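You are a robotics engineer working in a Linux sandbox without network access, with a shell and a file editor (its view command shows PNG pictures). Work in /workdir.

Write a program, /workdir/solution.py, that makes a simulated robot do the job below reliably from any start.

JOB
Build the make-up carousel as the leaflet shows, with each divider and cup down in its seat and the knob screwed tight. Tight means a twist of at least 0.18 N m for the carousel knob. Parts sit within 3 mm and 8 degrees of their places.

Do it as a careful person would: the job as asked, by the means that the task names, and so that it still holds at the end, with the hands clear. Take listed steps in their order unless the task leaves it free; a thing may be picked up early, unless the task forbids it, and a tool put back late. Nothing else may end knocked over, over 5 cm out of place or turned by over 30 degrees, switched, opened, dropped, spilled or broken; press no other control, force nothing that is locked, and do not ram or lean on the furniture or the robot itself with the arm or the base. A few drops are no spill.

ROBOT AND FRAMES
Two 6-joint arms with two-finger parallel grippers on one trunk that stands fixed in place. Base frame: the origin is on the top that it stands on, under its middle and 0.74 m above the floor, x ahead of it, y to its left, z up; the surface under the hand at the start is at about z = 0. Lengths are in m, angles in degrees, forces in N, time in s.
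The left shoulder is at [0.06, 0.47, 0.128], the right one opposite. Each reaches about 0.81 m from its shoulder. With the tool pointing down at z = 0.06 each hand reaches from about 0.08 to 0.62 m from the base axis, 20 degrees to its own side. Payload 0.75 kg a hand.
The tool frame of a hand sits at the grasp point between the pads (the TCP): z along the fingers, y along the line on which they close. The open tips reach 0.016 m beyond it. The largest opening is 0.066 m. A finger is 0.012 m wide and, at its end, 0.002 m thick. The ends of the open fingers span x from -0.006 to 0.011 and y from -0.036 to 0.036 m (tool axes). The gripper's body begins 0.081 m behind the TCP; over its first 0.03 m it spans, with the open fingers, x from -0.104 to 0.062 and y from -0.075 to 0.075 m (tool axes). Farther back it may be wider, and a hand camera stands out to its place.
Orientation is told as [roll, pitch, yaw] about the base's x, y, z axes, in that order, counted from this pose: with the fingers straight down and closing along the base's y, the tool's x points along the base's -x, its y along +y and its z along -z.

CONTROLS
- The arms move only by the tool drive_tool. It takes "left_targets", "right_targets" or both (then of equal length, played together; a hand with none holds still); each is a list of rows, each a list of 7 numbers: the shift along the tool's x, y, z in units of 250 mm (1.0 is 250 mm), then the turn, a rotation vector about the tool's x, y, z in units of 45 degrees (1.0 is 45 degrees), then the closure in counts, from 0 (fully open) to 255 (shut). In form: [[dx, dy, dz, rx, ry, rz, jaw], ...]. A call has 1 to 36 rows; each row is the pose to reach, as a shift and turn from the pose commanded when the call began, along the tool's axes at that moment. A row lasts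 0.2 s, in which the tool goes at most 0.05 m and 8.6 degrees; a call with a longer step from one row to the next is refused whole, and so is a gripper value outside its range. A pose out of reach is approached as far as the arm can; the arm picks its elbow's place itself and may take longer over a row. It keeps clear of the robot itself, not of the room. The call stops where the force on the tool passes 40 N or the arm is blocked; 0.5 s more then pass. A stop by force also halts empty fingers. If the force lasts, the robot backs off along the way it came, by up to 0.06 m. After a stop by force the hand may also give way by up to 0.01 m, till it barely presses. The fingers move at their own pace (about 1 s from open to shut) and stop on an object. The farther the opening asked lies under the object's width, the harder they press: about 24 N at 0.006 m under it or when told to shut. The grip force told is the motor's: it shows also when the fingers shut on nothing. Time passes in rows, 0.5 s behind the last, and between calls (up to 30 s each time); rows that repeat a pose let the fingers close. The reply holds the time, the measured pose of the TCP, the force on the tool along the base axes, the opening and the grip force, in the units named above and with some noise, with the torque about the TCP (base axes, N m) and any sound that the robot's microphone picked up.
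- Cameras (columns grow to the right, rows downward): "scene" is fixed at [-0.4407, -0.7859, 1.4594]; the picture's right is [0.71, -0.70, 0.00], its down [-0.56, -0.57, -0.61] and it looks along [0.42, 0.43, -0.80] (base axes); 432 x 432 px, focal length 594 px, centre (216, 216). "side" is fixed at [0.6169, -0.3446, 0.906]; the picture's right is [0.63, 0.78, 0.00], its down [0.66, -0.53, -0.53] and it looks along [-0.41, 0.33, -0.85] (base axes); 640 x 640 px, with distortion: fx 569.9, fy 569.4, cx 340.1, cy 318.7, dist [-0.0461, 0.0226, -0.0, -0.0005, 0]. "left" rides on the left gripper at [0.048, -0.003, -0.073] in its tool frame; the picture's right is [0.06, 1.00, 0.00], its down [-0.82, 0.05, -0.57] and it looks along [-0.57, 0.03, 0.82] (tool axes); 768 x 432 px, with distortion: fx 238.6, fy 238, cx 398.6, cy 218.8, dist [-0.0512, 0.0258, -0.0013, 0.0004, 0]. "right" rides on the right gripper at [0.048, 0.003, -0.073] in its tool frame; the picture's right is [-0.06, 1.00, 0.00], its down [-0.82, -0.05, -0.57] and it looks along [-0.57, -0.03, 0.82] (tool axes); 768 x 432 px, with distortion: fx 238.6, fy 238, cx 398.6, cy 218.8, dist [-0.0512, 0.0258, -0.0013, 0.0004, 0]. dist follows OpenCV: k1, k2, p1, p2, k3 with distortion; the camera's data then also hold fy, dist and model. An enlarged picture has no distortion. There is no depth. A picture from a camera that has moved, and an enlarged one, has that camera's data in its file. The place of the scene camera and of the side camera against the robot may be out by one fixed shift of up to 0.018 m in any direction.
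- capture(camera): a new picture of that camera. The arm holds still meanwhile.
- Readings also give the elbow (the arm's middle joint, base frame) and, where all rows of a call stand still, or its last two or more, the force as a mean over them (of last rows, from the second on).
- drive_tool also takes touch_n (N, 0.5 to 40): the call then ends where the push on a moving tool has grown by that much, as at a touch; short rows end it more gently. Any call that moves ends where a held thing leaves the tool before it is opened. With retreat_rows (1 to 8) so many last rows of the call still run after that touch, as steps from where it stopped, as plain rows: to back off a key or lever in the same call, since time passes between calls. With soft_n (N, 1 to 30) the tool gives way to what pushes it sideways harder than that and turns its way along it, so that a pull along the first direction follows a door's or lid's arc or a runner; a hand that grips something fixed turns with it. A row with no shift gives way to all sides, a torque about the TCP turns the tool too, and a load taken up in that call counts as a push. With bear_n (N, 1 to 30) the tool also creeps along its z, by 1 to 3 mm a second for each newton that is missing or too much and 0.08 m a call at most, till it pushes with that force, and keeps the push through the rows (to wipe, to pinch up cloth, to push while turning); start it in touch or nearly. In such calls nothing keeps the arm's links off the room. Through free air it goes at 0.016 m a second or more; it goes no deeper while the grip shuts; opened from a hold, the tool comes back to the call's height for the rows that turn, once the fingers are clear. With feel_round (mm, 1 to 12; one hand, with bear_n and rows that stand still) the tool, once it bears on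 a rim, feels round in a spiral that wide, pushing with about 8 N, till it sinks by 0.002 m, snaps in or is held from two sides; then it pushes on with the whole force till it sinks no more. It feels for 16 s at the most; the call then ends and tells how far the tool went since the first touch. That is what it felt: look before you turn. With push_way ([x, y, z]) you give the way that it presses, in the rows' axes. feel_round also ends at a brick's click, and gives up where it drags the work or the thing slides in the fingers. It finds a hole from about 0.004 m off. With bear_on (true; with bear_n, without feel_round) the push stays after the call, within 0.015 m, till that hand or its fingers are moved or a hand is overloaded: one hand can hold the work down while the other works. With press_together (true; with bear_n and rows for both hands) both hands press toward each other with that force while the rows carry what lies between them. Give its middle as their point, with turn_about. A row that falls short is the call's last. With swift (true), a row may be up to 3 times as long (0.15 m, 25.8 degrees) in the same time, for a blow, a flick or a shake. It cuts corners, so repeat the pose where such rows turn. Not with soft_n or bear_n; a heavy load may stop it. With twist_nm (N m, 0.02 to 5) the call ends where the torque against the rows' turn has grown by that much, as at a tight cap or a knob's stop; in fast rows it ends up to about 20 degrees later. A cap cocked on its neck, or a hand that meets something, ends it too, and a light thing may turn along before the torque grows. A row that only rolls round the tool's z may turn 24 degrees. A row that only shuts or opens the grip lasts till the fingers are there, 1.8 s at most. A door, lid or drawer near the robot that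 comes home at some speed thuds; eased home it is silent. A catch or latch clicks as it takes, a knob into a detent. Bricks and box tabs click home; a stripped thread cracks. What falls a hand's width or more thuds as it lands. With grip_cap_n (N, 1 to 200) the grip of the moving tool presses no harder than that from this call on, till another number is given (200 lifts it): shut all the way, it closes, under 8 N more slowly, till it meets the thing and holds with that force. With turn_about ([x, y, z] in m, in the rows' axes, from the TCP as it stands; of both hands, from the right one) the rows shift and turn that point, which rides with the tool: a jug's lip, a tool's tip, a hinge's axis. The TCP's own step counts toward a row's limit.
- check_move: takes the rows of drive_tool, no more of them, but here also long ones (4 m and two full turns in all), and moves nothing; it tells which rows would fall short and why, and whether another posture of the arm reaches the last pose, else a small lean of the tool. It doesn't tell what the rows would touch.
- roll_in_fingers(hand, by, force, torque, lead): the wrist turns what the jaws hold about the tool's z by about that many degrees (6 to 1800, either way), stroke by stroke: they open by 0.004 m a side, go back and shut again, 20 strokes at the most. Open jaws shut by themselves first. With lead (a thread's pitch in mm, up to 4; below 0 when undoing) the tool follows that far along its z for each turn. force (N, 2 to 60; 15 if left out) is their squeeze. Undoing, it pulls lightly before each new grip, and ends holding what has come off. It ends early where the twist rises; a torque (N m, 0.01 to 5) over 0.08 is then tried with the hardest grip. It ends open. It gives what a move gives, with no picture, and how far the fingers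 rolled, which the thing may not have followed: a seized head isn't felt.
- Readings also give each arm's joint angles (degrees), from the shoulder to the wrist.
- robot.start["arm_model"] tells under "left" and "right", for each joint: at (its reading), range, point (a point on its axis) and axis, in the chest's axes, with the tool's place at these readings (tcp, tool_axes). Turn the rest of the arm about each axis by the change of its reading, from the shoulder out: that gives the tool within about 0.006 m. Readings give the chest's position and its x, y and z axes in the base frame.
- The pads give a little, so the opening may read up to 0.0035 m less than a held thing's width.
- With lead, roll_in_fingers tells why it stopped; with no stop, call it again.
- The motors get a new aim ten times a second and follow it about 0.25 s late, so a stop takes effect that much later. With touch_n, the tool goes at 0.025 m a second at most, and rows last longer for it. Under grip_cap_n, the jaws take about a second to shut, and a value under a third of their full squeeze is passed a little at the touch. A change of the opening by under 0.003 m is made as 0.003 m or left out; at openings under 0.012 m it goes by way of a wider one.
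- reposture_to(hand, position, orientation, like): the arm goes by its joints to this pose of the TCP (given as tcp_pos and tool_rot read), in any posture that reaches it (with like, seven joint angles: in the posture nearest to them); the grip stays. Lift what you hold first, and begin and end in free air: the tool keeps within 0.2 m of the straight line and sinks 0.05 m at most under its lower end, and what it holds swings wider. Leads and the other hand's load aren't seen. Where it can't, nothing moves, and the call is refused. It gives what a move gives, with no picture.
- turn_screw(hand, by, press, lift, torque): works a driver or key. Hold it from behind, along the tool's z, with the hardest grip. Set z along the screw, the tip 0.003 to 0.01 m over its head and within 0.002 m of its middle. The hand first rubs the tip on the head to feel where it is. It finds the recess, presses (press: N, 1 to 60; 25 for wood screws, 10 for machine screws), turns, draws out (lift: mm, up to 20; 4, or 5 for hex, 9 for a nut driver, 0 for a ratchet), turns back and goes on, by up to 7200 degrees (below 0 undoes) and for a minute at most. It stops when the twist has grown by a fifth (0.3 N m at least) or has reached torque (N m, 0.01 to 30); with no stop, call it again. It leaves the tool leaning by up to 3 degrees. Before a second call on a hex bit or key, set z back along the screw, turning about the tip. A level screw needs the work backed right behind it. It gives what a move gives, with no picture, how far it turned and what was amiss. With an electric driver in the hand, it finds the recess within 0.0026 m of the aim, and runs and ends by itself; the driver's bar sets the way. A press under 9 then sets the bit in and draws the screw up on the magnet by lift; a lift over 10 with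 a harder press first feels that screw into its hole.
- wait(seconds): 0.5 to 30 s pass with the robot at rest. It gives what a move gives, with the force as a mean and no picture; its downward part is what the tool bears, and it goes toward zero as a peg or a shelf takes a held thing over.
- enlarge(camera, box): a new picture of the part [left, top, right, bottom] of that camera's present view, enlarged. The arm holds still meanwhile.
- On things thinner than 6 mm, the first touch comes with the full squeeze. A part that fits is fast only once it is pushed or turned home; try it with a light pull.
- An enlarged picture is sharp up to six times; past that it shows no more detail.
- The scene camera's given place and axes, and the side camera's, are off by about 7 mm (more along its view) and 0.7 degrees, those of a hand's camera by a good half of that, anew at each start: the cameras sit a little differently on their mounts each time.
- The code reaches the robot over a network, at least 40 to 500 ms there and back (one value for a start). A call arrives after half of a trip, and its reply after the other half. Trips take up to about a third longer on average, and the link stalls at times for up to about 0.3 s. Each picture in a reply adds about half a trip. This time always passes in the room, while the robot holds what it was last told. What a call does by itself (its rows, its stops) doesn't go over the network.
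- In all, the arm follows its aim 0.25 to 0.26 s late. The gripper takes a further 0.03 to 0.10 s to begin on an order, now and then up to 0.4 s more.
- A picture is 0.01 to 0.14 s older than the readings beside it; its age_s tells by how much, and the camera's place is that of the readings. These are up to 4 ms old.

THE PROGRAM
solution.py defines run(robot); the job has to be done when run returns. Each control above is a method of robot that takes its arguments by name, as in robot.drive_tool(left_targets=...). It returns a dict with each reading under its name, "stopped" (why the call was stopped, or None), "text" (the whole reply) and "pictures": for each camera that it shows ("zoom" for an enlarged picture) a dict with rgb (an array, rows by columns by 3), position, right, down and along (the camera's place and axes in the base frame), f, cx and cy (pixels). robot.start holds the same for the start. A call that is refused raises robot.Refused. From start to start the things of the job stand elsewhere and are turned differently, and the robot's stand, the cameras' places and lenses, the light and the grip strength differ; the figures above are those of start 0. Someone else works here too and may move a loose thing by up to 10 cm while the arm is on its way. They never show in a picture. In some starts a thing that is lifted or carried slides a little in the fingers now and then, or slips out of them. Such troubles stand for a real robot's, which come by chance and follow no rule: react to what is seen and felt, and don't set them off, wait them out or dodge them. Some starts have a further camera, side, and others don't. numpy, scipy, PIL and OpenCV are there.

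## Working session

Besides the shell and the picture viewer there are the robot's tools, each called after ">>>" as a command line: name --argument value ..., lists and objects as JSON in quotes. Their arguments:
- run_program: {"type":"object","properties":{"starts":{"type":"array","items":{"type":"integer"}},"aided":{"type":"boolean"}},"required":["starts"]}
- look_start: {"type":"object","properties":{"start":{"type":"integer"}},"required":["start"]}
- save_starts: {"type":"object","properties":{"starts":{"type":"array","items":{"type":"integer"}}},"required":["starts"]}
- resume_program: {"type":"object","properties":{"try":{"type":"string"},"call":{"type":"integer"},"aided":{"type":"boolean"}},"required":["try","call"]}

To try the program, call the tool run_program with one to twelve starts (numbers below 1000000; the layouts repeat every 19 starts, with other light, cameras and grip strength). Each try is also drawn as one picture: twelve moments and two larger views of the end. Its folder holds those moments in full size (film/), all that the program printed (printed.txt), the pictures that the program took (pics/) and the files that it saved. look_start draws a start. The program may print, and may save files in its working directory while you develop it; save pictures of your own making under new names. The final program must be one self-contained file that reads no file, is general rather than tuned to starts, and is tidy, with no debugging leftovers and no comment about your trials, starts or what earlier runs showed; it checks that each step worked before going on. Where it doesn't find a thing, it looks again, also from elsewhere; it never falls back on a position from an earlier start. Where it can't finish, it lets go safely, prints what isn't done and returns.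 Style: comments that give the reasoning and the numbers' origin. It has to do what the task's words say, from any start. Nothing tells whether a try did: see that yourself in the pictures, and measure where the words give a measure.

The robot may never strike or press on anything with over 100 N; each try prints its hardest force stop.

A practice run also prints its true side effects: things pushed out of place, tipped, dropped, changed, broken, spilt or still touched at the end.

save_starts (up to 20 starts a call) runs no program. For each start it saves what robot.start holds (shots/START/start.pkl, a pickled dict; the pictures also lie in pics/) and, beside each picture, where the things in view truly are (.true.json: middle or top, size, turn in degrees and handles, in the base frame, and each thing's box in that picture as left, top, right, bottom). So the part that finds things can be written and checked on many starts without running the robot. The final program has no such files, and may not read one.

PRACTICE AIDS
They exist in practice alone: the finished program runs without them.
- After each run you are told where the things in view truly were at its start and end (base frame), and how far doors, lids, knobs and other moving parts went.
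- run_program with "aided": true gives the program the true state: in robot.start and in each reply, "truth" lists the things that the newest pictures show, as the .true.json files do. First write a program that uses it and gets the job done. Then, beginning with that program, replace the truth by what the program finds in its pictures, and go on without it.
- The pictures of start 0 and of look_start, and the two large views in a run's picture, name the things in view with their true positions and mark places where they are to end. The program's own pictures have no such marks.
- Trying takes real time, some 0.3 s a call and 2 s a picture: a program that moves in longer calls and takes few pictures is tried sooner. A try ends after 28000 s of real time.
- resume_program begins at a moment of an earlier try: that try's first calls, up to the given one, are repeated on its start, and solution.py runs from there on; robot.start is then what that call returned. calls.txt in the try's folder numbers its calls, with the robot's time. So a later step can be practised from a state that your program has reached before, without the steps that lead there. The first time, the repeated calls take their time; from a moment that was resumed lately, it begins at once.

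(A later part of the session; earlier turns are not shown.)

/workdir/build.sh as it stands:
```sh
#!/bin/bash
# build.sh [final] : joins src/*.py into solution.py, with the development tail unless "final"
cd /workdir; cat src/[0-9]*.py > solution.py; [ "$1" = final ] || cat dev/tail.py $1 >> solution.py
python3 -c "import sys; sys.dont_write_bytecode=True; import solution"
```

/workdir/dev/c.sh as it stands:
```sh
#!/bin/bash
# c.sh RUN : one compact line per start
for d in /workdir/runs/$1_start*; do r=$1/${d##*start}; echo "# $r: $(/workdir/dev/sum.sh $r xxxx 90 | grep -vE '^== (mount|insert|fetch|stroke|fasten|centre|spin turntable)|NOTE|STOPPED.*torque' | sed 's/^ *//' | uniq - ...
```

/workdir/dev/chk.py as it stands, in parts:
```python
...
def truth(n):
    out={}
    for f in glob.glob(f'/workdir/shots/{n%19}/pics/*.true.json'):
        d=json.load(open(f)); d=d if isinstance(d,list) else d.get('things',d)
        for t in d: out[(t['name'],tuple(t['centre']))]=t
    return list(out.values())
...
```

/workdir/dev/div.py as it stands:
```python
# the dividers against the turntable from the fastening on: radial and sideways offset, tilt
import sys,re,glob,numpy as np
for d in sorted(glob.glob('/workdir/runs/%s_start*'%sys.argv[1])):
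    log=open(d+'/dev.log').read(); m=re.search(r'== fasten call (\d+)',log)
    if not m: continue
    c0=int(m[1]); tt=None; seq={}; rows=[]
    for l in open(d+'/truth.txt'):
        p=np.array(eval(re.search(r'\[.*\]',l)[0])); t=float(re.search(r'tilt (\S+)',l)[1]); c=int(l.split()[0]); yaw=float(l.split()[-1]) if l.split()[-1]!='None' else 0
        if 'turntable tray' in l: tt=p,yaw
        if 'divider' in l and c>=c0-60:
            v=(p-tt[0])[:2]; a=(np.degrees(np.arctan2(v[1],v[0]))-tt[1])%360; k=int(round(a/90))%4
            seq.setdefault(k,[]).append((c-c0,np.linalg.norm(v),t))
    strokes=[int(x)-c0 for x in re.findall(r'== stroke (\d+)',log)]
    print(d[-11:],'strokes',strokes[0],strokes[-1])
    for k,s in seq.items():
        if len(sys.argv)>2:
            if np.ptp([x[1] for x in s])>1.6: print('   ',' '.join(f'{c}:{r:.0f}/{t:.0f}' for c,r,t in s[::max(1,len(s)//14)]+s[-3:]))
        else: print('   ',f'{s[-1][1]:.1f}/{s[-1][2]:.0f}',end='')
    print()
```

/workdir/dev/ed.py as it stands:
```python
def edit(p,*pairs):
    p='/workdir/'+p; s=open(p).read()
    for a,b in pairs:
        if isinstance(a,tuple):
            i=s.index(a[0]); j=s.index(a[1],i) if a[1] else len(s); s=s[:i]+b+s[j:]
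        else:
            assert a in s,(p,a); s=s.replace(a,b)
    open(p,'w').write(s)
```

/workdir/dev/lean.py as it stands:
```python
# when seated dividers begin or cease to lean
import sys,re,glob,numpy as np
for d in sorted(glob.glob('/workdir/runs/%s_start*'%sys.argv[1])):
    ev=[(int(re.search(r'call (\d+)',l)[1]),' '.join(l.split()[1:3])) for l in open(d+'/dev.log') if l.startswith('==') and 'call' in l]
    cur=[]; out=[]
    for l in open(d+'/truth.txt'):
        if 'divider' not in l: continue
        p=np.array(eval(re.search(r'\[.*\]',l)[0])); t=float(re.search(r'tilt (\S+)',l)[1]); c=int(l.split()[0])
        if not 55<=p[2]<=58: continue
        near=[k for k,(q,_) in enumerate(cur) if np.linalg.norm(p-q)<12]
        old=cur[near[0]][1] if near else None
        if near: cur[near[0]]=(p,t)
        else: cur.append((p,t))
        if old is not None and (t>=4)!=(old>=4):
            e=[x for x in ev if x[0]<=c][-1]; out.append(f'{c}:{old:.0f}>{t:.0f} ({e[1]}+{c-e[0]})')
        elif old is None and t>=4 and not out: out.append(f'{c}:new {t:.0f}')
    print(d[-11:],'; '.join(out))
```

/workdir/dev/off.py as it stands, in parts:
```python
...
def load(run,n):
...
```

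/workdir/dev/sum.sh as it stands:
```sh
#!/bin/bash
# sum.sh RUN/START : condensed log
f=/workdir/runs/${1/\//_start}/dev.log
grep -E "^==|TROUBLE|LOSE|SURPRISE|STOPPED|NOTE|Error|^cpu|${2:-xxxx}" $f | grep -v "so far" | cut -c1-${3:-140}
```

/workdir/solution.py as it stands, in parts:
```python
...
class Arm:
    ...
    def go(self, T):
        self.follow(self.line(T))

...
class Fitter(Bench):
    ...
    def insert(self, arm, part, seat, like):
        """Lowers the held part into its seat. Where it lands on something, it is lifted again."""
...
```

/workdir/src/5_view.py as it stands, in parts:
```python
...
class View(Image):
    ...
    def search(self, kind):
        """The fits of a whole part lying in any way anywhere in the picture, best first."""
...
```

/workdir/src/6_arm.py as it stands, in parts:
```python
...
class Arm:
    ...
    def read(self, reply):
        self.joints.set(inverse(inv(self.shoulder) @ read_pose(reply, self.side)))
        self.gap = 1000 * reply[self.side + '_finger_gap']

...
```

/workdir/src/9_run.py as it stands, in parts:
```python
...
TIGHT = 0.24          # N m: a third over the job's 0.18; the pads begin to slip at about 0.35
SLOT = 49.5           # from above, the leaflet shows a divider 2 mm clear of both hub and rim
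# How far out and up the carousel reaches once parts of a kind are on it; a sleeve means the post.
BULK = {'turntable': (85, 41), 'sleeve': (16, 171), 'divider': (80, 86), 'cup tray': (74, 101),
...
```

```bash
cd /workdir && cat dev/moved.py
```

```text
# jumps of loose things in the truth that no hand made
import sys,re,glob,numpy as np
for d in sorted(glob.glob('/workdir/runs/0[2-9]*_start*')):
    try: T=open(d+'/truth.txt').read().splitlines(); log=open(d+'/dev.log').read()
    except OSError: continue
    if not T: continue
    out=[]
    for m in re.finditer(r'LOSE (\w+(?: tray)?) \[(.*?)\]',log):
        c=int(re.findall(r'(?:call|move) (\d+)',log[:m.start()])[-1]); p=np.array(m[2].split(),float)
        name={'cup':'brush cup','cup tray':'cup tray','turntable':'turntable tray','ring':'glide ring','dish':'ring dish'}.get(m[1],m[1])
        rows=[(int(l.split()[0]),np.array(eval(re.search(r'\[.*\]',l)[0])),re.search(r'tilt (\S+)',l)[1]) for l in T if name+' [' in l]
        before=[r for r in rows if r[0]<=c and np.linalg.norm(r[1]-p)<12]
        if not before: continue
        old=[r[1] for r in rows if r[0]<=before[0][0]+20 and r[0]<c-15]
        new=[r for r in rows if c-15<=r[0]<=c+40 and r[1][2]<85 and all(np.linalg.norm(r[1]-q)>8 for q in old)]
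        if new: out.append(f'{m[1]}@{c} by {np.linalg.norm(new[0][1]-p):.0f} z{new[0][1][2]} t{new[0][2]}')
    if out: print(d[-11:].replace('_start','/'),'; '.join(out[:4]))
```

View /workdir/start0/pics/000_side.png

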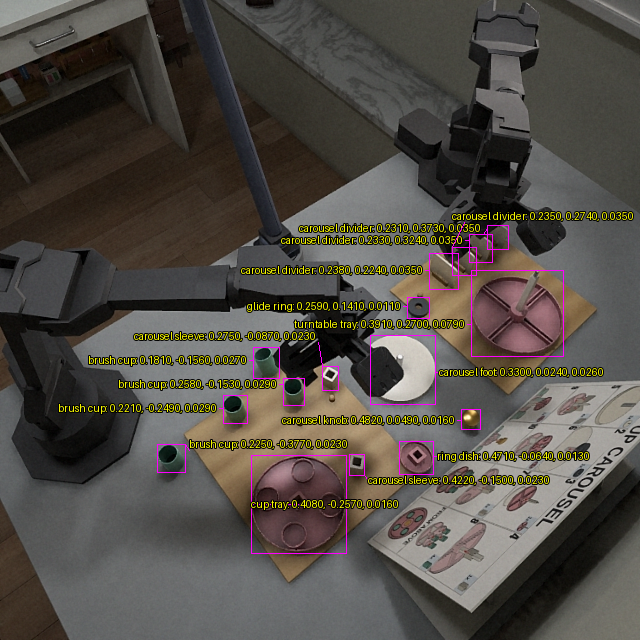

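```bash
cd /workdir && python3 - <<'EOF'
import json,glob
for f in sorted(glob.glob('/workdir/shots/*/pics/*scene.true.json')):
    d=json.load(open(f))
    print(f.split('/')[3],[ (t['name'],t['centre'],t['size'],t['yaw']) for t in d['things'] if not any(k in t['name'] for k in ('carousel','ring','cup','tray'))], [k for k in d if k not in('things',)])
EOF
python3 - <<'EOF'
import re,glob,numpy as np
for d in sorted(glob.glob('/workdir/runs/0[2-9]*_start*')):
    try: T=open(d+'/truth.txt').read().splitlines(); log=open(d+'/dev.log').read()
    except OSError: continue
    if not T: continue
    for m in re.finditer(r'LOSE (\w+(?: tray)?) \[(.*?)\]',log):
        c=int(re.findall(r'(?:call|move) (\d+)',log[:m.start()])[-1]); p=np.array(m[2].split(),float)
        name={'cup':'brush cup','cup tray':'cup tray','turntable':'turntable tray','ring':'glide ring','dish':'ring dish'}.get(m[1],m[1])
        rows=[(int(l.split()[0]),np.array(eval(re.search(r'\[.*\]',l)[0])),re.search(r'tilt (\S+)',l)[1]) for l in T if name+' [' in l]
        before=[r for r in rows if r[0]<=c and np.linalg.norm(r[1]-p)<12]
        if not before: continue
        old=[r[1] for r in rows if r[0]<=before[0][0]+20 and r[0]<c-15]
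        new=[r for r in rows if c-15<=r[0]<=c+40 and r[1][2]<85 and all(np.linalg.norm(r[1]-q)>8 for q in old)]
        if new and np.linalg.norm(new[0][1]-p)<110 and int(d.split('start')[1])<1000: print(d[-11:],m[1],p,'->',new[0][1])
EOF
```

```text
0 [] ['time_s']
1 [] ['time_s']
10 [] ['time_s']
11 [] ['time_s']
12 [] ['time_s']
13 [] ['time_s']
14 [] ['time_s']
15 [] ['time_s']
16 [] ['time_s']
17 [] ['time_s']
18 [] ['time_s']
2 [] ['time_s']
3 [] ['time_s']
4 [] ['time_s']
5 [] ['time_s']
6 [] ['time_s']
7 [] ['time_s']
8 [] ['time_s']
9 [] ['time_s']
028_start30 turntable [358. 247.  79.] -> [323 317  79]
028_start32 cup [ 155. -310.   22.] -> [  53 -306   23]
032_start43 cup tray [ 401. -210.   16.] -> [ 404 -177   16]
037_start48 cup [ 293. -316.   29.] -> [ 253 -352   29]
037_start54 divider [317.  28.  56.] -> [291  40  42]
039_start59 cup [  87. -308.   22.] -> [  27 -268   23]
040_start63 dish [ 130. -100.    8.] -> [179 -15   8]
040_start66 cup tray [ 410. -257.   16.] -> [ 391 -180   16]
043_start78 cup tray [ 361. -258.   16.] -> [ 329 -226   16]
043_start79 ring [224. 156.  10.] -> [224 128   8]
043_start81 cup [ 227. -137.   28.] -> [290 -95  29]
043_start82 dish [ 130. -181.    8.] -> [ 118 -130    8]
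```

```bash
cd /workdir && cat > src/0_doc.py <<'EOF'
"""Builds the make-up carousel in the leaflet's order, and screws its knob tight.

The arms' readings are millimetres and degrees off, which is more than the parts' fits allow. So
all is done by the hand cameras: the edges of each part's shape are matched with enlarged pictures,
and one Kalman filter learns from these matches both where the parts are and how the arms err.
A part is measured against its seat before it goes in, and again once it has been let go. A step
that goes wrong raises Trouble; the hands then draw back, look again and try another grip.
"""
EOF
cat > /tmp/e3.py <<'EOF'
import sys
sys.path.insert(0,'dev')
from ed import edit
edit('src/9_run.py',
("""SLOT = 49.5           # from above, the leaflet shows a divider 2 mm clear of both hub and rim
""",
"""# The leaflet shows a divider midway between hub and rim, 49.5 mm out. Its edges read 0.5 mm more.
SLOT = 50.0
"""))
EOF
python3 /tmp/e3.py; ./build.sh; awk 'length>100' src/*.py; head -20 solution.py
```

```text
"""Builds the make-up carousel in the leaflet's order, and screws its knob tight.

The arms' readings are millimetres and degrees off, which is more than the parts' fits allow. So
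all is done by the hand cameras: the edges of each part's shape are matched with enlarged pictures,
and one Kalman filter learns from these matches both where the parts are and how the arms err.
A part is measured against its seat before it goes in, and again once it has been let go. A step
that goes wrong raises Trouble; the hands then draw back, look again and try another grip.
"""
import contextlib
import functools
import itertools

import cv2
import numpy as np
from numpy.linalg import inv, norm
from scipy.spatial import ConvexHull
from scipy.spatial.transform import Rotation

# ---------------------------------------------------------------------------
# Poses (4 x 4 matrices, lengths in mm) and the arm's kinematics
```

>>> run_program --starts '[83,84,85,86,87,88,89,90,91,92,93,94]' --aided true

```text
start 83: the program ran to its end; ended at 2380 s after 1499 calls; force stops 0; side effects: none; picture: runs/044_start83/film.png
truly, at the start (base frame, m): carousel foot middle [0.324, -0.019, 0.026], turned -87.0 degrees; glide ring middle [0.242, 0.115, 0.011], turned -90.0 degrees; turntable tray middle [0.385, 0.161, 0.079], turned 93.0 degrees; carousel divider middle [0.242, 0.325, 0.035], turned 0.0 degrees; carousel divider middle [0.242, 0.275, 0.035], turned 0.0 degrees; carousel divider middle [0.242, 0.225, 0.035], turned 0.0 degrees; carousel divider middle [0.242, 0.175, 0.035], turned 0.0 degrees; carousel sleeve middle [0.274, -0.122, 0.023], turned 147.0 degrees; cup tray middle [0.408, -0.307, 0.016], turned -90.0 degrees; brush cup middle [0.208, -0.145, 0.029], turned -80.0 degrees; brush cup middle [0.297, -0.309, 0.029], turned -14.0 degrees; brush cup middle [0.23, -0.289, 0.029], turned -90.0 degrees; brush cup middle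 [0.143, -0.307, 0.023], turned -71.0 degrees; carousel sleeve middle [0.302, -0.225, 0.023], turned -90.0 degrees; ring dish middle [0.452, -0.165, 0.014], turned -90.0 degrees; carousel knob middle [0.477, -0.011, 0.016], turned 156.0 degrees
truly, at the end (base frame, m): carousel foot middle [0.322, -0.021, 0.026], turned -87.0 degrees; glide ring middle [0.323, -0.021, 0.021], turned -106.0 degrees; turntable tray middle [0.322, -0.02, 0.098], turned 180.0 degrees; carousel divider middle [0.272, -0.02, 0.057], turned -1.0 degrees; carousel divider middle [0.372, -0.018, 0.057], turned 180.0 degrees; carousel divider middle [0.322, -0.07, 0.057], turned 89.0 degrees; carousel divider middle [0.322, 0.031, 0.057], turned -91.0 degrees; carousel sleeve middle [0.322, -0.02, 0.072], turned -91.0 degrees; cup tray middle [0.322, -0.02, 0.099], turned -91.0 degrees; brush cup middle [0.357, -0.055, 0.115], turned -51.0 degrees; brush cup middle [0.358, 0.015, 0.115], turned 16.0 degrees; brush cup middle [0.287, -0.054, 0.115], turned -77.0 degrees; brush cup middle [0.288, 0.016, 0.115], turned -104.0 degrees; carousel sleeve middle [0.322, -0.02, 0.126], turned -1.0 degrees; ring dish middle [0.322, -0.02, 0.151], turned -91.0 degrees; carousel knob middle [0.322, -0.02, 0.174], turned 110.0 degrees

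start 84: the program ran to its end; ended at 2540 s after 1367 calls; force stops 0; side effects: none; picture: runs/044_start84/film.png
truly, at the start (base frame, m): carousel foot middle [0.258, 0.036, 0.026], turned 103.0 degrees; glide ring middle [0.192, 0.165, 0.011], turned -90.0 degrees; turntable tray middle [0.331, 0.314, 0.079], turned 85.0 degrees; carousel divider middle [0.192, 0.375, 0.035], turned 0.0 degrees; carousel divider middle [0.192, 0.325, 0.035], turned 0.0 degrees; carousel divider middle [0.192, 0.275, 0.035], turned 0.0 degrees; carousel divider middle [0.192, 0.225, 0.035], turned 0.0 degrees; carousel sleeve middle [0.129, -0.168, 0.02], turned 130.0 degrees; cup tray middle [0.358, -0.257, 0.016], turned -90.0 degrees; brush cup middle [0.152, -0.098, 0.029], turned 110.0 degrees; brush cup middle [0.18, -0.171, 0.029], turned -90.0 degrees; brush cup middle [0.18, -0.239, 0.029], turned -90.0 degrees; brush cup middle [0.124, -0.334, 0.026], turned -105.0 degrees; carousel sleeve middle [0.227, -0.264, 0.023], turned -142.0 degrees; ring dish middle [0.397, -0.054, 0.012], turned -7.0 degrees; carousel knob middle [0.387, -0.125, 0.022], turned -168.0 degrees
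truly, at the end (base frame, m): carousel foot middle [0.259, 0.037, 0.026], turned 103.0 degrees; glide ring middle [0.26, 0.038, 0.021], turned -29.0 degrees; turntable tray middle [0.259, 0.038, 0.098], turned 111.0 degrees; carousel divider middle [0.242, 0.085, 0.057], turned 110.0 degrees; carousel divider middle [0.305, 0.055, 0.057], turned 21.0 degrees; carousel divider middle [0.213, 0.021, 0.057], turned 21.0 degrees; carousel divider middle [0.276, -0.007, 0.057], turned 110.0 degrees; carousel sleeve middle [0.26, 0.038, 0.126], turned 109.0 degrees; cup tray middle [0.26, 0.038, 0.099], turned -70.0 degrees; brush cup middle [0.238, -0.007, 0.115], turned 131.0 degrees; brush cup middle [0.281, 0.083, 0.115], turned -86.0 degrees; brush cup middle [0.304, 0.016, 0.115], turned -40.0 degrees; brush cup middle [0.214, 0.059, 0.115], turned 172.0 degrees; carousel sleeve middle [0.259, 0.038, 0.072], turned -70.0 degrees; ring dish middle [0.259, 0.038, 0.151], turned 21.0 degrees; carousel knob middle [0.259, 0.038, 0.174], turned 136.0 degrees

start 85: the program ran to its end; ended at 2912 s after 1464 calls; force stops 0; side effects: none; picture: runs/044_start85/film.png
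truly, at the start (base frame, m): carousel foot middle [0.322, 0.03, 0.026], turned -90.0 degrees; glide ring middle [0.255, 0.142, 0.011], turned -98.0 degrees; turntable tray middle [0.377, 0.267, 0.079], turned -87.0 degrees; carousel divider middle [0.217, 0.369, 0.035], turned 3.0 degrees; carousel divider middle [0.219, 0.319, 0.035], turned 3.0 degrees; carousel divider middle [0.222, 0.269, 0.035], turned 3.0 degrees; carousel divider middle [0.225, 0.219, 0.035], turned 3.0 degrees; carousel sleeve middle [0.156, -0.186, 0.011], turned 85.0 degrees; cup tray middle [0.408, -0.257, 0.016], turned -90.0 degrees; brush cup middle [0.195, -0.074, 0.029], turned -46.0 degrees; brush cup middle [0.236, -0.176, 0.029], turned -128.0 degrees; brush cup middle [0.302, -0.253, 0.029], turned -95.0 degrees; brush cup middle [0.183, -0.347, 0.026], turned 49.0 degrees; carousel sleeve middle [0.326, -0.157, 0.023], turned -6.0 degrees; ring dish middle [0.445, 0.01, 0.008], turned 77.0 degrees; carousel knob middle [0.483, -0.087, 0.022], turned -2.0 degrees
truly, at the end (base frame, m): carousel foot middle [0.322, 0.031, 0.026], turned -90.0 degrees; glide ring middle [0.322, 0.031, 0.021], turned -137.0 degrees; turntable tray middle [0.323, 0.031, 0.098], turned -93.0 degrees; carousel divider middle [0.372, 0.028, 0.057], turned 177.0 degrees; carousel divider middle [0.32, -0.019, 0.057], turned 87.0 degrees; carousel divider middle [0.326, 0.08, 0.057], turned -93.0 degrees; carousel divider middle [0.274, 0.033, 0.057], turned -3.0 degrees; carousel sleeve middle [0.323, 0.03, 0.072], turned -3.0 degrees; cup tray middle [0.323, 0.03, 0.099], turned -94.0 degrees; brush cup middle [0.286, -0.003, 0.115], turned -47.0 degrees; brush cup middle [0.356, -0.007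, 0.115], turned -103.0 degrees; brush cup middle [0.361, 0.063, 0.115], turned -82.0 degrees; brush cup middle [0.291, 0.067, 0.115], turned -51.0 degrees; carousel sleeve middle [0.323, 0.03, 0.126], turned -4.0 degrees; ring dish middle [0.323, 0.03, 0.151], turned 86.0 degrees; carousel knob middle [0.323, 0.031, 0.174], turned -60.0 degrees

start 86: the program ran to its end; ended at 2532 s after 1422 calls; force stops 0; side effects: none; picture: runs/044_start86/film.png
truly, at the start (base frame, m): carousel foot middle [0.323, -0.013, 0.026], turned -90.0 degrees; glide ring middle [0.35, 0.3, 0.011], turned -29.0 degrees; turntable tray middle [0.397, 0.168, 0.079], turned 97.0 degrees; carousel divider middle [0.222, 0.322, 0.035], turned 2.0 degrees; carousel divider middle [0.224, 0.272, 0.035], turned 2.0 degrees; carousel divider middle [0.226, 0.222, 0.035], turned 2.0 degrees; carousel divider middle [0.228, 0.173, 0.035], turned 2.0 degrees; carousel sleeve middle [0.201, -0.198, 0.023], turned -162.0 degrees; cup tray middle [0.408, -0.307, 0.016], turned -90.0 degrees; brush cup middle [0.248, -0.147, 0.029], turned -94.0 degrees; brush cup middle [0.291, -0.31, 0.029], turned 10.0 degrees; brush cup middle [0.23, -0.289, 0.029], turned -90.0 degrees; brush cup middle [0.154, -0.333, 0.023], turned -16.0 degrees; carousel sleeve middle [0.305, -0.248, 0.023], turned 56.0 degrees; ring dish middle [0.396, -0.141, 0.014], turned 6.0 degrees; carousel knob middle [0.454, 0.002, 0.016], turned 162.0 degrees
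truly, at the end (base frame, m): carousel foot middle [0.322, -0.017, 0.026], turned -90.0 degrees; glide ring middle [0.322, -0.016, 0.021], turned -1.0 degrees; turntable tray middle [0.322, -0.017, 0.098], turned 179.0 degrees; carousel divider middle [0.272, -0.019, 0.057], turned -1.0 degrees; carousel divider middle [0.321, -0.067, 0.057], turned 89.0 degrees; carousel divider middle [0.372, -0.017, 0.057], turned 180.0 degrees; carousel divider middle [0.322, 0.033, 0.057], turned -91.0 degrees; carousel sleeve middle [0.322, -0.017, 0.072], turned -90.0 degrees; cup tray middle [0.322, -0.016, 0.099], turned -91.0 degrees; brush cup middle [0.356, -0.052, 0.115], turned -67.0 degrees; brush cup middle [0.286, -0.05, 0.115], turned 36.0 degrees; brush cup middle [0.358, 0.018, 0.115], turned -91.0 degrees; brush cup middle [0.287, 0.02, 0.115], turned 103.0 degrees; carousel sleeve middle [0.322, -0.016, 0.126], turned 89.0 degrees; ring dish middle [0.322, -0.016, 0.151], turned 89.0 degrees; carousel knob middle [0.322, -0.017, 0.174], turned 111.0 degrees

start 87: the program ran to its end; ended at 2167 s after 1368 calls; force stops 0; side effects: none; picture: runs/044_start87/film.png
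truly, at the start (base frame, m): carousel foot middle [0.226, 0.046, 0.026], turned 89.0 degrees; glide ring middle [0.16, 0.171, 0.011], turned -61.0 degrees; turntable tray middle [0.361, 0.243, 0.079], turned -90.0 degrees; carousel divider middle [0.191, 0.377, 0.035], turned 1.0 degrees; carousel divider middle [0.192, 0.327, 0.035], turned 1.0 degrees; carousel divider middle [0.193, 0.277, 0.035], turned 1.0 degrees; carousel divider middle [0.194, 0.227, 0.035], turned 1.0 degrees; carousel sleeve middle [0.293, -0.067, 0.023], turned -102.0 degrees; cup tray middle [0.353, -0.247, 0.016], turned -87.0 degrees; brush cup middle [0.145, -0.093, 0.029], turned -142.0 degrees; brush cup middle [0.171, -0.169, 0.029], turned -87.0 degrees; brush cup middle [0.174, -0.236, 0.029], turned -87.0 degrees; brush cup middle [0.123, -0.34, 0.026], turned 24.0 degrees; carousel sleeve middle [0.242, -0.213, 0.023], turned 97.0 degrees; ring dish middle [0.4, 0.049, 0.008], turned 6.0 degrees; carousel knob middle [0.365, -0.07, 0.022], turned 50.0 degrees
truly, at the end (base frame, m): carousel foot middle [0.226, 0.046, 0.026], turned 89.0 degrees; glide ring middle [0.225, 0.045, 0.021], turned -33.0 degrees; turntable tray middle [0.226, 0.045, 0.098], turned -70.0 degrees; carousel divider middle [0.209, 0.091, 0.057], turned 110.0 degrees; carousel divider middle [0.272, 0.062, 0.057], turned 20.0 degrees; carousel divider middle [0.179, 0.028, 0.057], turned 20.0 degrees; carousel divider middle [0.243, -0.001, 0.057], turned 110.0 degrees; carousel sleeve middle [0.225, 0.045, 0.072], turned 19.0 degrees; cup tray middle [0.226, 0.045, 0.099], turned -71.0 degrees; brush cup middle [0.205, 0.001, 0.115], turned -111.0 degrees; brush cup middle [0.271, 0.024, 0.115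], turned -55.0 degrees; brush cup middle [0.248, 0.09, 0.115], turned -69.0 degrees; brush cup middle [0.181, 0.067, 0.115], turned -80.0 degrees; carousel sleeve middle [0.226, 0.045, 0.126], turned 110.0 degrees; ring dish middle [0.226, 0.045, 0.151], turned 19.0 degrees; carousel knob middle [0.226, 0.045, 0.174], turned 90.0 degrees

start 88: the program ran to its end; ended at 2822 s after 1395 calls; force stops 0; side effects: none; picture: runs/044_start88/film.png
truly, at the start (base frame, m): carousel foot middle [0.335, 0.076, 0.026], turned -74.0 degrees; glide ring middle [0.199, 0.18, 0.01], turned 95.0 degrees; turntable tray middle [0.397, 0.319, 0.079], turned -88.0 degrees; carousel divider middle [0.239, 0.425, 0.035], turned 2.0 degrees; carousel divider middle [0.24, 0.375, 0.035], turned 2.0 degrees; carousel divider middle [0.242, 0.325, 0.035], turned 2.0 degrees; carousel divider middle [0.243, 0.275, 0.035], turned 2.0 degrees; carousel sleeve middle [0.317, -0.087, 0.023], turned -111.0 degrees; cup tray middle [0.408, -0.207, 0.016], turned -90.0 degrees; brush cup middle [0.2, -0.007, 0.026], turned -178.0 degrees; brush cup middle [0.23, -0.132, 0.029], turned -179.0 degrees; brush cup middle [0.252, -0.186, 0.029], turned 28.0 degrees; brush cup middle [0.1, -0.295, 0.023], turned 44.0 degrees; carousel sleeve middle [0.302, -0.125, 0.023], turned -90.0 degrees; ring dish middle [0.458, -0.077, 0.014], turned -126.0 degrees; carousel knob middle [0.459, 0.046, 0.016], turned -56.0 degrees
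truly, at the end (base frame, m): carousel foot middle [0.335, 0.076, 0.026], turned -74.0 degrees; glide ring middle [0.336, 0.076, 0.021], turned 160.0 degrees; turntable tray middle [0.335, 0.076, 0.098], turned -96.0 degrees; carousel divider middle [0.385, 0.071, 0.057], turned 174.0 degrees; carousel divider middle [0.341, 0.126, 0.057], turned -96.0 degrees; carousel divider middle [0.285, 0.082, 0.057], turned -6.0 degrees; carousel divider middle [0.33, 0.026, 0.057], turned 84.0 degrees; carousel sleeve middle [0.335, 0.076, 0.126], turned 173.0 degrees; cup tray middle [0.335, 0.076, 0.099], turned -96.0 degrees; brush cup middle [0.367, 0.037, 0.115], turned 177.0 degrees; brush cup middle [0.304, 0.114, 0.115], turned -170.0 degrees; brush cup middle [0.296, 0.045, 0.115], turned 34.0 degrees; brush cup middle [0.374, 0.107, 0.115], turned -66.0 degrees; carousel sleeve middle [0.336, 0.076, 0.072], turned -7.0 degrees; ring dish middle [0.335, 0.076, 0.151], turned -97.0 degrees; carousel knob middle [0.335, 0.076, 0.174], turned -168.0 degrees

start 89: the program ran to its end; ended at 2159 s after 1370 calls; force stops 0; side effects: none; picture: runs/044_start89/film.png
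truly, at the start (base frame, m): carousel foot middle [0.376, -0.027, 0.026], turned 0.0 degrees; glide ring middle [0.194, 0.094, 0.011], turned -13.0 degrees; turntable tray middle [0.397, 0.215, 0.079], turned -90.0 degrees; carousel divider middle [0.242, 0.325, 0.035], turned 0.0 degrees; carousel divider middle [0.242, 0.275, 0.035], turned 0.0 degrees; carousel divider middle [0.242, 0.225, 0.035], turned 0.0 degrees; carousel divider middle [0.242, 0.175, 0.035], turned 0.0 degrees; carousel sleeve middle [0.276, -0.149, 0.023], turned 54.0 degrees; cup tray middle [0.408, -0.307, 0.016], turned -90.0 degrees; brush cup middle [0.185, -0.108, 0.026], turned 177.0 degrees; brush cup middle [0.23, -0.221, 0.029], turned -90.0 degrees; brush cup middle [0.262, -0.298, 0.029], turned 86.0 degrees; brush cup middle [0.146, -0.303, 0.023], turned -45.0 degrees; carousel sleeve middle [0.294, -0.201, 0.023], turned -171.0 degrees; ring dish middle [0.438, -0.14, 0.014], turned -1.0 degrees; carousel knob middle [0.362, -0.135, 0.022], turned 147.0 degrees
truly, at the end (base frame, m): carousel foot middle [0.382, -0.031, 0.026], turned 0.0 degrees; glide ring middle [0.382, -0.031, 0.021], turned -30.0 degrees; turntable tray middle [0.382, -0.031, 0.098], turned -92.0 degrees; carousel divider middle [0.334, -0.03, 0.057], turned -2.0 degrees; carousel divider middle [0.383, -0.081, 0.057], turned 88.0 degrees; carousel divider middle [0.432, -0.035, 0.057], turned 178.0 degrees; carousel divider middle [0.381, 0.018, 0.057], turned -92.0 degrees; carousel sleeve middle [0.383, -0.031, 0.072], turned 178.0 degrees; cup tray middle [0.383, -0.031, 0.099], turned -3.0 degrees; brush cup middle [0.416, -0.068, 0.115], turned 147.0 degrees; brush cup middle [0.346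, -0.065, 0.115], turned -93.0 degrees; brush cup middle [0.419, 0.002, 0.115], turned 100.0 degrees; brush cup middle [0.35, 0.006, 0.115], turned -3.0 degrees; carousel sleeve middle [0.383, -0.031, 0.126], turned -93.0 degrees; ring dish middle [0.382, -0.031, 0.151], turned -93.0 degrees; carousel knob middle [0.382, -0.031, 0.174], turned -10.0 degrees

start 90: the program ran to its end; ended at 2516 s after 1544 calls; force stops 0; side effects: none; picture: runs/044_start90/film.png
truly, at the start (base frame, m): carousel foot middle [0.307, -0.032, 0.026], turned -89.0 degrees; glide ring middle [0.364, 0.295, 0.011], turned -37.0 degrees; turntable tray middle [0.383, 0.16, 0.079], turned 177.0 degrees; carousel divider middle [0.242, 0.325, 0.035], turned 0.0 degrees; carousel divider middle [0.242, 0.275, 0.035], turned 0.0 degrees; carousel divider middle [0.242, 0.225, 0.035], turned 0.0 degrees; carousel divider middle [0.242, 0.175, 0.035], turned 0.0 degrees; carousel sleeve middle [0.302, -0.155, 0.023], turned -90.0 degrees; cup tray middle [0.408, -0.307, 0.016], turned -90.0 degrees; brush cup middle [0.23, -0.153, 0.029], turned -90.0 degrees; brush cup middle [0.23, -0.221, 0.029], turned -90.0 degrees; brush cup middle [0.219, -0.276, 0.029], turned 103.0 degrees; brush cup middle [0.149, -0.347, 0.023], turned -114.0 degrees; carousel sleeve middle [0.27, -0.273, 0.023], turned -32.0 degrees; ring dish middle [0.452, 0.01, 0.008], turned 10.0 degrees; carousel knob middle [0.476, -0.079, 0.016], turned 134.0 degrees
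truly, at the end (base frame, m): carousel foot middle [0.306, -0.031, 0.026], turned -89.0 degrees; glide ring middle [0.306, -0.031, 0.021], turned -102.0 degrees; turntable tray middle [0.306, -0.031, 0.098], turned 174.0 degrees; carousel divider middle [0.256, -0.026, 0.057], turned -6.0 degrees; carousel divider middle [0.298, -0.08, 0.057], turned 84.0 degrees; carousel divider middle [0.311, 0.018, 0.057], turned -96.0 degrees; carousel divider middle [0.354, -0.036, 0.057], turned 174.0 degrees; carousel sleeve middle [0.305, -0.031, 0.072], turned -6.0 degrees; cup tray middle [0.305, -0.031, 0.099], turned -97.0 degrees; brush cup middle [0.266, -0.062, 0.115], turned -98.0 degrees; brush cup middle [0.336, -0.07, 0.115], turned -81.0 degrees; brush cup middle [0.345, 0.0, 0.115], turned 94.0 degrees; brush cup middle [0.275, 0.008, 0.115], turned -16.0 degrees; carousel sleeve middle [0.306, -0.031, 0.126], turned -97.0 degrees; ring dish middle [0.306, -0.031, 0.151], turned -7.0 degrees; carousel knob middle [0.306, -0.031, 0.174], turned -142.0 degrees

start 91: the program ran to its end; ended at 2231 s after 1385 calls; force stops 0; side effects: none; picture: runs/044_start91/film.png
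truly, at the start (base frame, m): carousel foot middle [0.32, 0.068, 0.026], turned -90.0 degrees; glide ring middle [0.224, 0.187, 0.011], turned 0.0 degrees; turntable tray middle [0.406, 0.28, 0.079], turned -85.0 degrees; carousel divider middle [0.237, 0.421, 0.035], turned 1.0 degrees; carousel divider middle [0.238, 0.371, 0.035], turned 1.0 degrees; carousel divider middle [0.238, 0.321, 0.035], turned 1.0 degrees; carousel divider middle [0.239, 0.271, 0.035], turned 1.0 degrees; carousel sleeve middle [0.275, -0.043, 0.023], turned 66.0 degrees; cup tray middle [0.408, -0.207, 0.016], turned -90.0 degrees; brush cup middle [0.194, -0.063, 0.029], turned 93.0 degrees; brush cup middle [0.23, -0.121, 0.029], turned -90.0 degrees; brush cup middle [0.253, -0.184, 0.029], turned -111.0 degrees; brush cup middle [0.2, -0.188, 0.029], turned -66.0 degrees; carousel sleeve middle [0.305, -0.104, 0.023], turned -154.0 degrees; ring dish middle [0.448, -0.021, 0.014], turned 71.0 degrees; carousel knob middle [0.422, 0.123, 0.016], turned -12.0 degrees
truly, at the end (base frame, m): carousel foot middle [0.256, 0.061, 0.026], turned -89.0 degrees; glide ring middle [0.256, 0.061, 0.021], turned 19.0 degrees; turntable tray middle [0.256, 0.062, 0.098], turned -87.0 degrees; carousel divider middle [0.205, 0.06, 0.057], turned 3.0 degrees; carousel divider middle [0.26, 0.013, 0.057], turned 93.0 degrees; carousel divider middle [0.306, 0.064, 0.057], turned -177.0 degrees; carousel divider middle [0.254, 0.111, 0.057], turned -87.0 degrees; carousel sleeve middle [0.256, 0.061, 0.126], turned 92.0 degrees; cup tray middle [0.256, 0.061, 0.099], turned -88.0 degrees; brush cup middle [0.291, 0.098, 0.115], turned 77.0 degrees; brush cup middle [0.293, 0.028, 0.115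], turned -74.0 degrees; brush cup middle [0.22, 0.095, 0.115], turned -50.0 degrees; brush cup middle [0.223, 0.025, 0.115], turned -60.0 degrees; carousel sleeve middle [0.256, 0.062, 0.072], turned -87.0 degrees; ring dish middle [0.256, 0.061, 0.151], turned 2.0 degrees; carousel knob middle [0.256, 0.062, 0.174], turned -53.0 degrees

start 92: the program ran to its end; ended at 2468 s after 1422 calls; force stops 0; side effects: none; picture: runs/044_start92/film.png
truly, at the start (base frame, m): carousel foot middle [0.294, -0.012, 0.026], turned -88.0 degrees; glide ring middle [0.198, 0.108, 0.011], turned -85.0 degrees; turntable tray middle [0.393, 0.213, 0.079], turned -90.0 degrees; carousel divider middle [0.239, 0.324, 0.035], turned 0.0 degrees; carousel divider middle [0.238, 0.274, 0.035], turned 0.0 degrees; carousel divider middle [0.238, 0.224, 0.035], turned 0.0 degrees; carousel divider middle [0.238, 0.174, 0.035], turned 0.0 degrees; carousel sleeve middle [0.334, -0.141, 0.023], turned -118.0 degrees; cup tray middle [0.408, -0.307, 0.016], turned -90.0 degrees; brush cup middle [0.181, -0.149, 0.027], turned -79.0 degrees; brush cup middle [0.281, -0.202, 0.029], turned 13.0 degrees; brush cup middle [0.23, -0.289, 0.029], turned -90.0 degrees; brush cup middle [0.181, -0.37, 0.027], turned 97.0 degrees; carousel sleeve middle [0.283, -0.309, 0.023], turned -65.0 degrees; ring dish middle [0.459, -0.182, 0.014], turned -37.0 degrees; carousel knob middle [0.423, -0.06, 0.016], turned -142.0 degrees
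truly, at the end (base frame, m): carousel foot middle [0.293, -0.012, 0.026], turned -88.0 degrees; glide ring middle [0.294, -0.012, 0.021], turned -103.0 degrees; turntable tray middle [0.293, -0.012, 0.098], turned -91.0 degrees; carousel divider middle [0.243, -0.011, 0.057], turned -2.0 degrees; carousel divider middle [0.292, -0.062, 0.057], turned 89.0 degrees; carousel divider middle [0.343, -0.014, 0.057], turned 179.0 degrees; carousel divider middle [0.294, 0.037, 0.057], turned -91.0 degrees; carousel sleeve middle [0.293, -0.012, 0.072], turned -2.0 degrees; cup tray middle [0.293, -0.012, 0.099], turned -2.0 degrees; brush cup middle [0.328, -0.049, 0.115], turned -163.0 degrees; brush cup middle [0.329, 0.021, 0.115], turned 15.0 degrees; brush cup middle [0.257, -0.047, 0.115], turned -77.0 degrees; brush cup middle [0.259, 0.024, 0.115], turned 18.0 degrees; carousel sleeve middle [0.293, -0.012, 0.126], turned -2.0 degrees; ring dish middle [0.293, -0.012, 0.151], turned -92.0 degrees; carousel knob middle [0.293, -0.012, 0.174], turned 24.0 degrees

start 93: the program ran to its end; ended at 2723 s after 1414 calls; force stops 0; side effects: none; picture: runs/044_start93/film.png
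truly, at the start (base frame, m): carousel foot middle [0.277, 0.035, 0.026], turned -92.0 degrees; glide ring middle [0.226, 0.186, 0.011], turned -95.0 degrees; turntable tray middle [0.359, 0.238, 0.079], turned 174.0 degrees; carousel divider middle [0.192, 0.375, 0.035], turned 0.0 degrees; carousel divider middle [0.192, 0.325, 0.035], turned 0.0 degrees; carousel divider middle [0.192, 0.275, 0.035], turned 0.0 degrees; carousel divider middle [0.192, 0.225, 0.035], turned 0.0 degrees; carousel sleeve middle [0.243, -0.328, 0.023], turned -30.0 degrees; cup tray middle [0.358, -0.257, 0.016], turned -90.0 degrees; brush cup middle [0.166, -0.08, 0.029], turned 160.0 degrees; brush cup middle [0.18, -0.171, 0.029], turned -90.0 degrees; brush cup middle [0.198, -0.256, 0.029], turned -74.0 degrees; brush cup middle [0.154, -0.338, 0.029], turned 106.0 degrees; carousel sleeve middle [0.3, -0.153, 0.023], turned -18.0 degrees; ring dish middle [0.392, 0.08, 0.008], turned 93.0 degrees; carousel knob middle [0.36, -0.124, 0.022], turned 89.0 degrees
truly, at the end (base frame, m): carousel foot middle [0.277, 0.036, 0.026], turned -92.0 degrees; glide ring middle [0.277, 0.036, 0.021], turned -88.0 degrees; turntable tray middle [0.277, 0.037, 0.098], turned -176.0 degrees; carousel divider middle [0.274, 0.086, 0.057], turned 94.0 degrees; carousel divider middle [0.328, 0.039, 0.057], turned 4.0 degrees; carousel divider middle [0.28, -0.013, 0.057], turned 94.0 degrees; carousel divider middle [0.228, 0.034, 0.057], turned 4.0 degrees; carousel sleeve middle [0.277, 0.037, 0.072], turned 94.0 degrees; cup tray middle [0.277, 0.037, 0.099], turned -87.0 degrees; brush cup middle [0.311, 0.073, 0.115], turned 140.0 degrees; brush cup middle [0.315, 0.004, 0.115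], turned -62.0 degrees; brush cup middle [0.244, 0.0, 0.115], turned -71.0 degrees; brush cup middle [0.24, 0.07, 0.115], turned -11.0 degrees; carousel sleeve middle [0.278, 0.036, 0.126], turned 3.0 degrees; ring dish middle [0.277, 0.037, 0.151], turned 94.0 degrees; carousel knob middle [0.277, 0.037, 0.174], turned -62.0 degrees

start 94: the program ran to its end; ended at 2187 s after 1335 calls; force stops 0; side effects: none; picture: runs/044_start94/film.png
truly, at the start (base frame, m): carousel foot middle [0.274, 0.032, 0.026], turned -90.0 degrees; glide ring middle [0.161, 0.165, 0.011], turned -147.0 degrees; turntable tray middle [0.345, 0.234, 0.079], turned 82.0 degrees; carousel divider middle [0.185, 0.375, 0.035], turned 3.0 degrees; carousel divider middle [0.187, 0.325, 0.035], turned 3.0 degrees; carousel divider middle [0.19, 0.275, 0.035], turned 3.0 degrees; carousel divider middle [0.193, 0.226, 0.035], turned 3.0 degrees; carousel sleeve middle [0.239, -0.081, 0.023], turned -81.0 degrees; cup tray middle [0.358, -0.257, 0.016], turned -90.0 degrees; brush cup middle [0.163, -0.08, 0.029], turned 25.0 degrees; brush cup middle [0.18, -0.171, 0.029], turned -90.0 degrees; brush cup middle [0.192, -0.245, 0.029], turned 171.0 degrees; brush cup middle [0.128, -0.328, 0.026], turned -63.0 degrees; carousel sleeve middle [0.24, -0.254, 0.023], turned 80.0 degrees; ring dish middle [0.352, -0.093, 0.014], turned 169.0 degrees; carousel knob middle [0.414, 0.068, 0.016], turned -119.0 degrees
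truly, at the end (base frame, m): carousel foot middle [0.275, 0.033, 0.026], turned -90.0 degrees; glide ring middle [0.275, 0.033, 0.021], turned -143.0 degrees; turntable tray middle [0.275, 0.033, 0.098], turned 87.0 degrees; carousel divider middle [0.277, 0.083, 0.057], turned 87.0 degrees; carousel divider middle [0.324, 0.03, 0.057], turned -3.0 degrees; carousel divider middle [0.225, 0.036, 0.057], turned -3.0 degrees; carousel divider middle [0.272, -0.015, 0.057], turned 87.0 degrees; carousel sleeve middle [0.274, 0.033, 0.072], turned -3.0 degrees; cup tray middle [0.275, 0.033, 0.099], turned -94.0 degrees; brush cup middle [0.238, 0.0, 0.115], turned 23.0 degrees; brush cup middle [0.308, -0.004, 0.115], turned -92.0 degrees; brush cup middle [0.312, 0.066, 0.115], turned 165.0 degrees; brush cup middle [0.242, 0.07, 0.115], turned -158.0 degrees; carousel sleeve middle [0.275, 0.033, 0.126], turned 176.0 degrees; ring dish middle [0.275, 0.033, 0.151], turned 176.0 degrees; carousel knob middle [0.275, 0.033, 0.174], turned -43.0 degrees
```

```bash
cd /workdir; dev/c.sh 044; python3 dev/div.py 044 | paste - -; python3 dev/rbias.py 044; python3 dev/lean.py 044 | grep '>'
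```

```text
# 044/83: == set down call 103;2 SURPRISE divider;== built call 1496;cpu 268;
# 044/84: SURPRISE ring;== spin dish 30 call 1139;== built call 1364;cpu 246;
# 044/85: SURPRISE sleeve;LOSE dish [446. 12. 8.];!! TROUBLE the dish has been moved;== set down call 108;LOSE sleeve [ 157. -184. 12.];!! TROUBLE the sleeve has been moved;SURPRISE turntable;SURPRISE cup tray;== built call 1461;cpu 239;
# 044/86: == set down call 107;LOSE sleeve [ 308. -254. 23.];!! TROUBLE the sleeve has been moved;== built call 1419;cpu 247;
# 044/87: SURPRISE ring;SURPRISE cup tray;== spin dish 34 call 1135;== built call 1365;cpu 242;
# 044/88: == built call 1392;cpu 274;
# 044/89: SURPRISE turntable;== built call 1367;cpu 226;
# 044/90: SURPRISE ring;!! TROUBLE the left arm does not reach;SURPRISE cup;== built call 1541;cpu 262;
# 044/91: SURPRISE knob;!! TROUBLE the carousel has been moved;== built call 1382;cpu 256;
# 044/92: SURPRISE divider;== built call 1419;cpu 251;
# 044/93: LOSE sleeve [ 239. -330. 24.];!! TROUBLE the sleeve has been moved;SURPRISE turntable;== built call 1411;cpu 272;
# 044/94: SURPRISE ring;== built call 1332;cpu 236;
044_start83 strokes 63 153	    50.0/6    50.0/0    50.0/0    51.0/0
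044_start84 strokes 50 127	    48.1/1    51.3/1    49.6/0    48.1/1
044_start85 strokes 54 139	    50.1/0    49.1/0    49.2/0    49.1/0
044_start86 strokes 47 129	    50.0/0    50.0/0    50.0/0    50.0/6
044_start87 strokes 52 131	    48.1/0    50.0/0    49.0/0    50.0/0
044_start88 strokes 53 148	    50.5/0    50.2/1    50.2/1    49.4/0
044_start89 strokes 47 124	    48.0/0    49.0/7    50.0/6    50.2/6
044_start90 strokes 52 168	    50.2/0    49.6/6    48.3/0    49.3/1
044_start91 strokes 45 123	    51.0/1    49.2/3    49.0/1    50.0/1
044_start92 strokes 56 153	    50.0/0    49.0/0    50.0/0    50.0/0
044_start93 strokes 50 139	    49.2/0    49.2/0    50.1/0    50.0/0
044_start94 strokes 48 159	    49.1/0    50.1/0    48.1/0    50.0/0
48 believed -0.13499999999999998 0.4858797862297491 true 0.15971973365110426 1.1160507643277278 diff sd 1.060284773374912
044_start83 1476:2>7 (fasten call+144)
044_start86 552:1>6 (spin turntable+23); 651:6>0 (spin turntable+26)
044_start89 1309:3>6 (fasten call+74); 1310:0>5 (fasten call+75); 1310:6>0 (fasten call+75); 1319:0>6 (fasten call+84); 1319:0>6 (fasten call+84); 1349:6>0 (fasten call+114); 1359:0>6 (fasten call+124)
044_start90 578:3>4 (spin turntable+20); 579:1>4 (spin turntable+21); 645:4>0 (mount divider+60); 678:1>6 (spin turntable+21); 678:6>0 (spin turntable+21)
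```

```bash
cd /workdir && grep -n -B14 -A25 'does not reach' runs/044_start90/dev.log | cut -c1-190 | grep -v 'match' ; grep -E '^== ' runs/044_start90/dev.log | tail -32 | cut -c1-120
```

```text
280-   move 152 left n=1 at [300.6 -26.9  67.4] err [ 0.4  -1.72  7.76] F [1.1, -3.1, 3.1] gap 39.6 miss [ 0.09  0.32 32.28  0.89  0.27 -0.  ]
281-   move 153 left n=1 at [300.  -26.3  63.2] err [-0.18 -1.39  5.52] F [-5.0, 10.8, -0.8] gap 39.6 miss [-0.78  1.05 28.09  1.48  0.65  0.03]
282--- view 49 left f=376 call 154 cpu 59
289-   SURPRISE ring
290--- view 50 right f=834 call 155 cpu 60
293-   CHECK miss [  0.06  -0.23  29.31 -13.54  -7.8   -0.08]
294:!! TROUBLE the left arm does not reach
295-   move 156 right n=17 at [ 299.2 -339.4  262.2] err [-0.76 -1.03  2.16] F [-1.0, 0.6, -2.9] gap 66.0 
296-   move 157 left n=10 at [283.4   9.2 197.4] err [ 0.58  0.4  -5.97] F [1.0, -1.7, -4.1] gap 39.6 miss [-20.    33.74 163.99 -12.94  -7.23   0.05]
297-   move 158 left n=33 at [295.8 339.1 261.8] err [-4.15  0.74  1.78] F [5.3, -3.2, 3.7] gap 39.6 miss [-33.47 363.05 229.96 -19.61 -20.39  35.98]
298-   move 159 right n=17 at [ 261.3 -103.6  258.8] err [-1.8   1.57 -2.18] F [-2.0, -6.2, -2.7] gap 66.0 
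299--- view 51 right f=746 call 160 cpu 60
301-== mount ring call 160
302-== insert ring in hand [  1.89   0.01  -1.67   0.28 -16.79   0.  ]
303-   move 161 right n=17 at [ 301.3 -337.1  261.5] err [1.31 1.29 1.5 ] F [4.6, 2.5, 3.4] gap 66.0 
304-   move 163 left n=44 at [297.7 -31.8  87.4] err [-1.94 -2.86 -1.28] F [0.7, -1.3, 2.3] gap 39.6 miss [-1.56 -2.95 53.73  0.28 -0.32 -0.59]
305-   move 164 right n=17 at [ 234.3 -155.7  273.8] err [ 0.78  2.06 -4.81] F [-0.1, 3.2, 2.6] gap 66.0 
306--- view 52 left f=438 call 165 cpu 60
309--- view 53 right f=754 call 166 cpu 60
312-   CHECK miss [-2.99 -1.64 52.38 -0.08  0.6  -0.56]
313-   move 167 left n=1 at [299.7 -30.8  84.6] err [-0.46 -1.22  0.67] F [-3.0, 5.8, 1.1] gap 39.6 miss [-0.25 -1.23 50.68  0.08 -0.29 -0.05]
314-   move 168 left n=1 at [300.  -31.2  82. ] err [-0.17 -1.62  0.75] F [-0.8, 1.8, 1.4] gap 39.6 miss [ 0.1  -1.65 48.09 -0.09 -0.39  0.06]
315-   move 169 left n=1 at [299.7 -30.6  78.5] err [-0.44 -0.99 -0.11] F [1.5, -3.8, 2.1] gap 39.6 miss [-0.26 -1.   44.56  0.07 -0.27 -0.01]
316-   move 170 left n=1 at [299.3 -29.5  73.9] err [-0.9   0.05 -2.08] F [2.5, -5.8, 2.1] gap 39.6 miss [-0.86  0.07 39.93  0.32 -0.1  -0.16]
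317--- view 54 left f=416 call 171 cpu 61
== fetch sleeve right [ 260. -271.   23.] tilt 20 q [  32.   15.  116.   19.   56. -128.]
== insert sleeve in hand [ 0.25  0.01 -0.74 -0.   -0.12 -0.04]
== mount cup call 917
== fetch cup right [ 222. -150.   28.] tilt 20 q [ 61.  10. 119.   7.  28. -21.]
== insert cup in hand [ 1.45 -0.01 -0.22  0.05  0.16 -0.02]
== mount cup call 985
== fetch cup right [ 209. -273.   29.] tilt 20 q [ 51. -11. 140.   5.  27. -15.]
== insert cup in hand [-1.76 -0.04 -1.09  0.11 -0.22 -0.04]
== mount cup call 1065
== fetch cup right [ 221. -218.   28.] tilt 20 q [ 53.   0. 131.  13.  28. -35.]
== insert cup in hand [ 0.3   0.03 -0.65  0.03  0.19 -0.01]
== mount cup call 1130
== fetch cup right [ 138. -343.   23.] tilt 10 q [ 59.  -9. 138.  -2.  58.  -3.]
== insert cup in hand [-0.2  -0.02 -0.7  -0.03 -0.15 -0.  ]
== mount dish call 1242
== fetch dish left [446.  10.   7.] tilt 20 q [-44.  57.  49. -17.  60.  37.]
== insert dish in hand [ 0.    0.09 -0.44  0.02 -0.12 -0.13]
== mount knob call 1310
== fetch knob right [469. -79.  15.] tilt 20 q [46. 47. 68. -9. 43. 19.]
== insert knob in hand [ 0.15  0.03 -0.97  0.16 -0.07 -0.06]
== fasten call 1365
== stroke 1417 False 0.1 q [ 62.  42.  42.  -2.  93. 147.] [ 0.14  0.3  -0.5 ]
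== stroke 1429 False 0.1 q [ 63.  42.  42.  -2.  93. 147.] [ 0.14  0.33 -0.35]
== stroke 1447 False 0.1 q [ 62.  41.  42.  -2.  93. 147.] [ 0.16  0.35 -1.12]
== stroke 1457 False 0.1 q [ 62.  41.  43.  -2.  92. 146.] [ 0.19  0.31 -1.97]
== stroke 1476 False 0.1 q [ 62.  41.  43.  -2.  92. 147.] [ 0.02  0.24 -2.71]
== stroke 1488 False 0.1 q [ 63.  42.  43.  -2.  92. 147.] [-0.03  0.23 -3.55]
== stroke 1503 False 0.1 q [ 62.  41.  43.  -2.  92. 147.] [-0.11  0.14 -4.23]
== stroke 1517 False 0.1 q [ 63.  41.  44.  -2.  91. 147.] [-0.04  0.18 -5.02]
== stroke 1526 True 0.1 q [ 62.  41.  44.  -2.  91. -60.] [-0.08  0.16 -5.94]
== stroke 1533 True 0.24 q [62. 41. 44. -2. 92. 14.] [-0.1   0.19 -6.34]
== built call 1541
```

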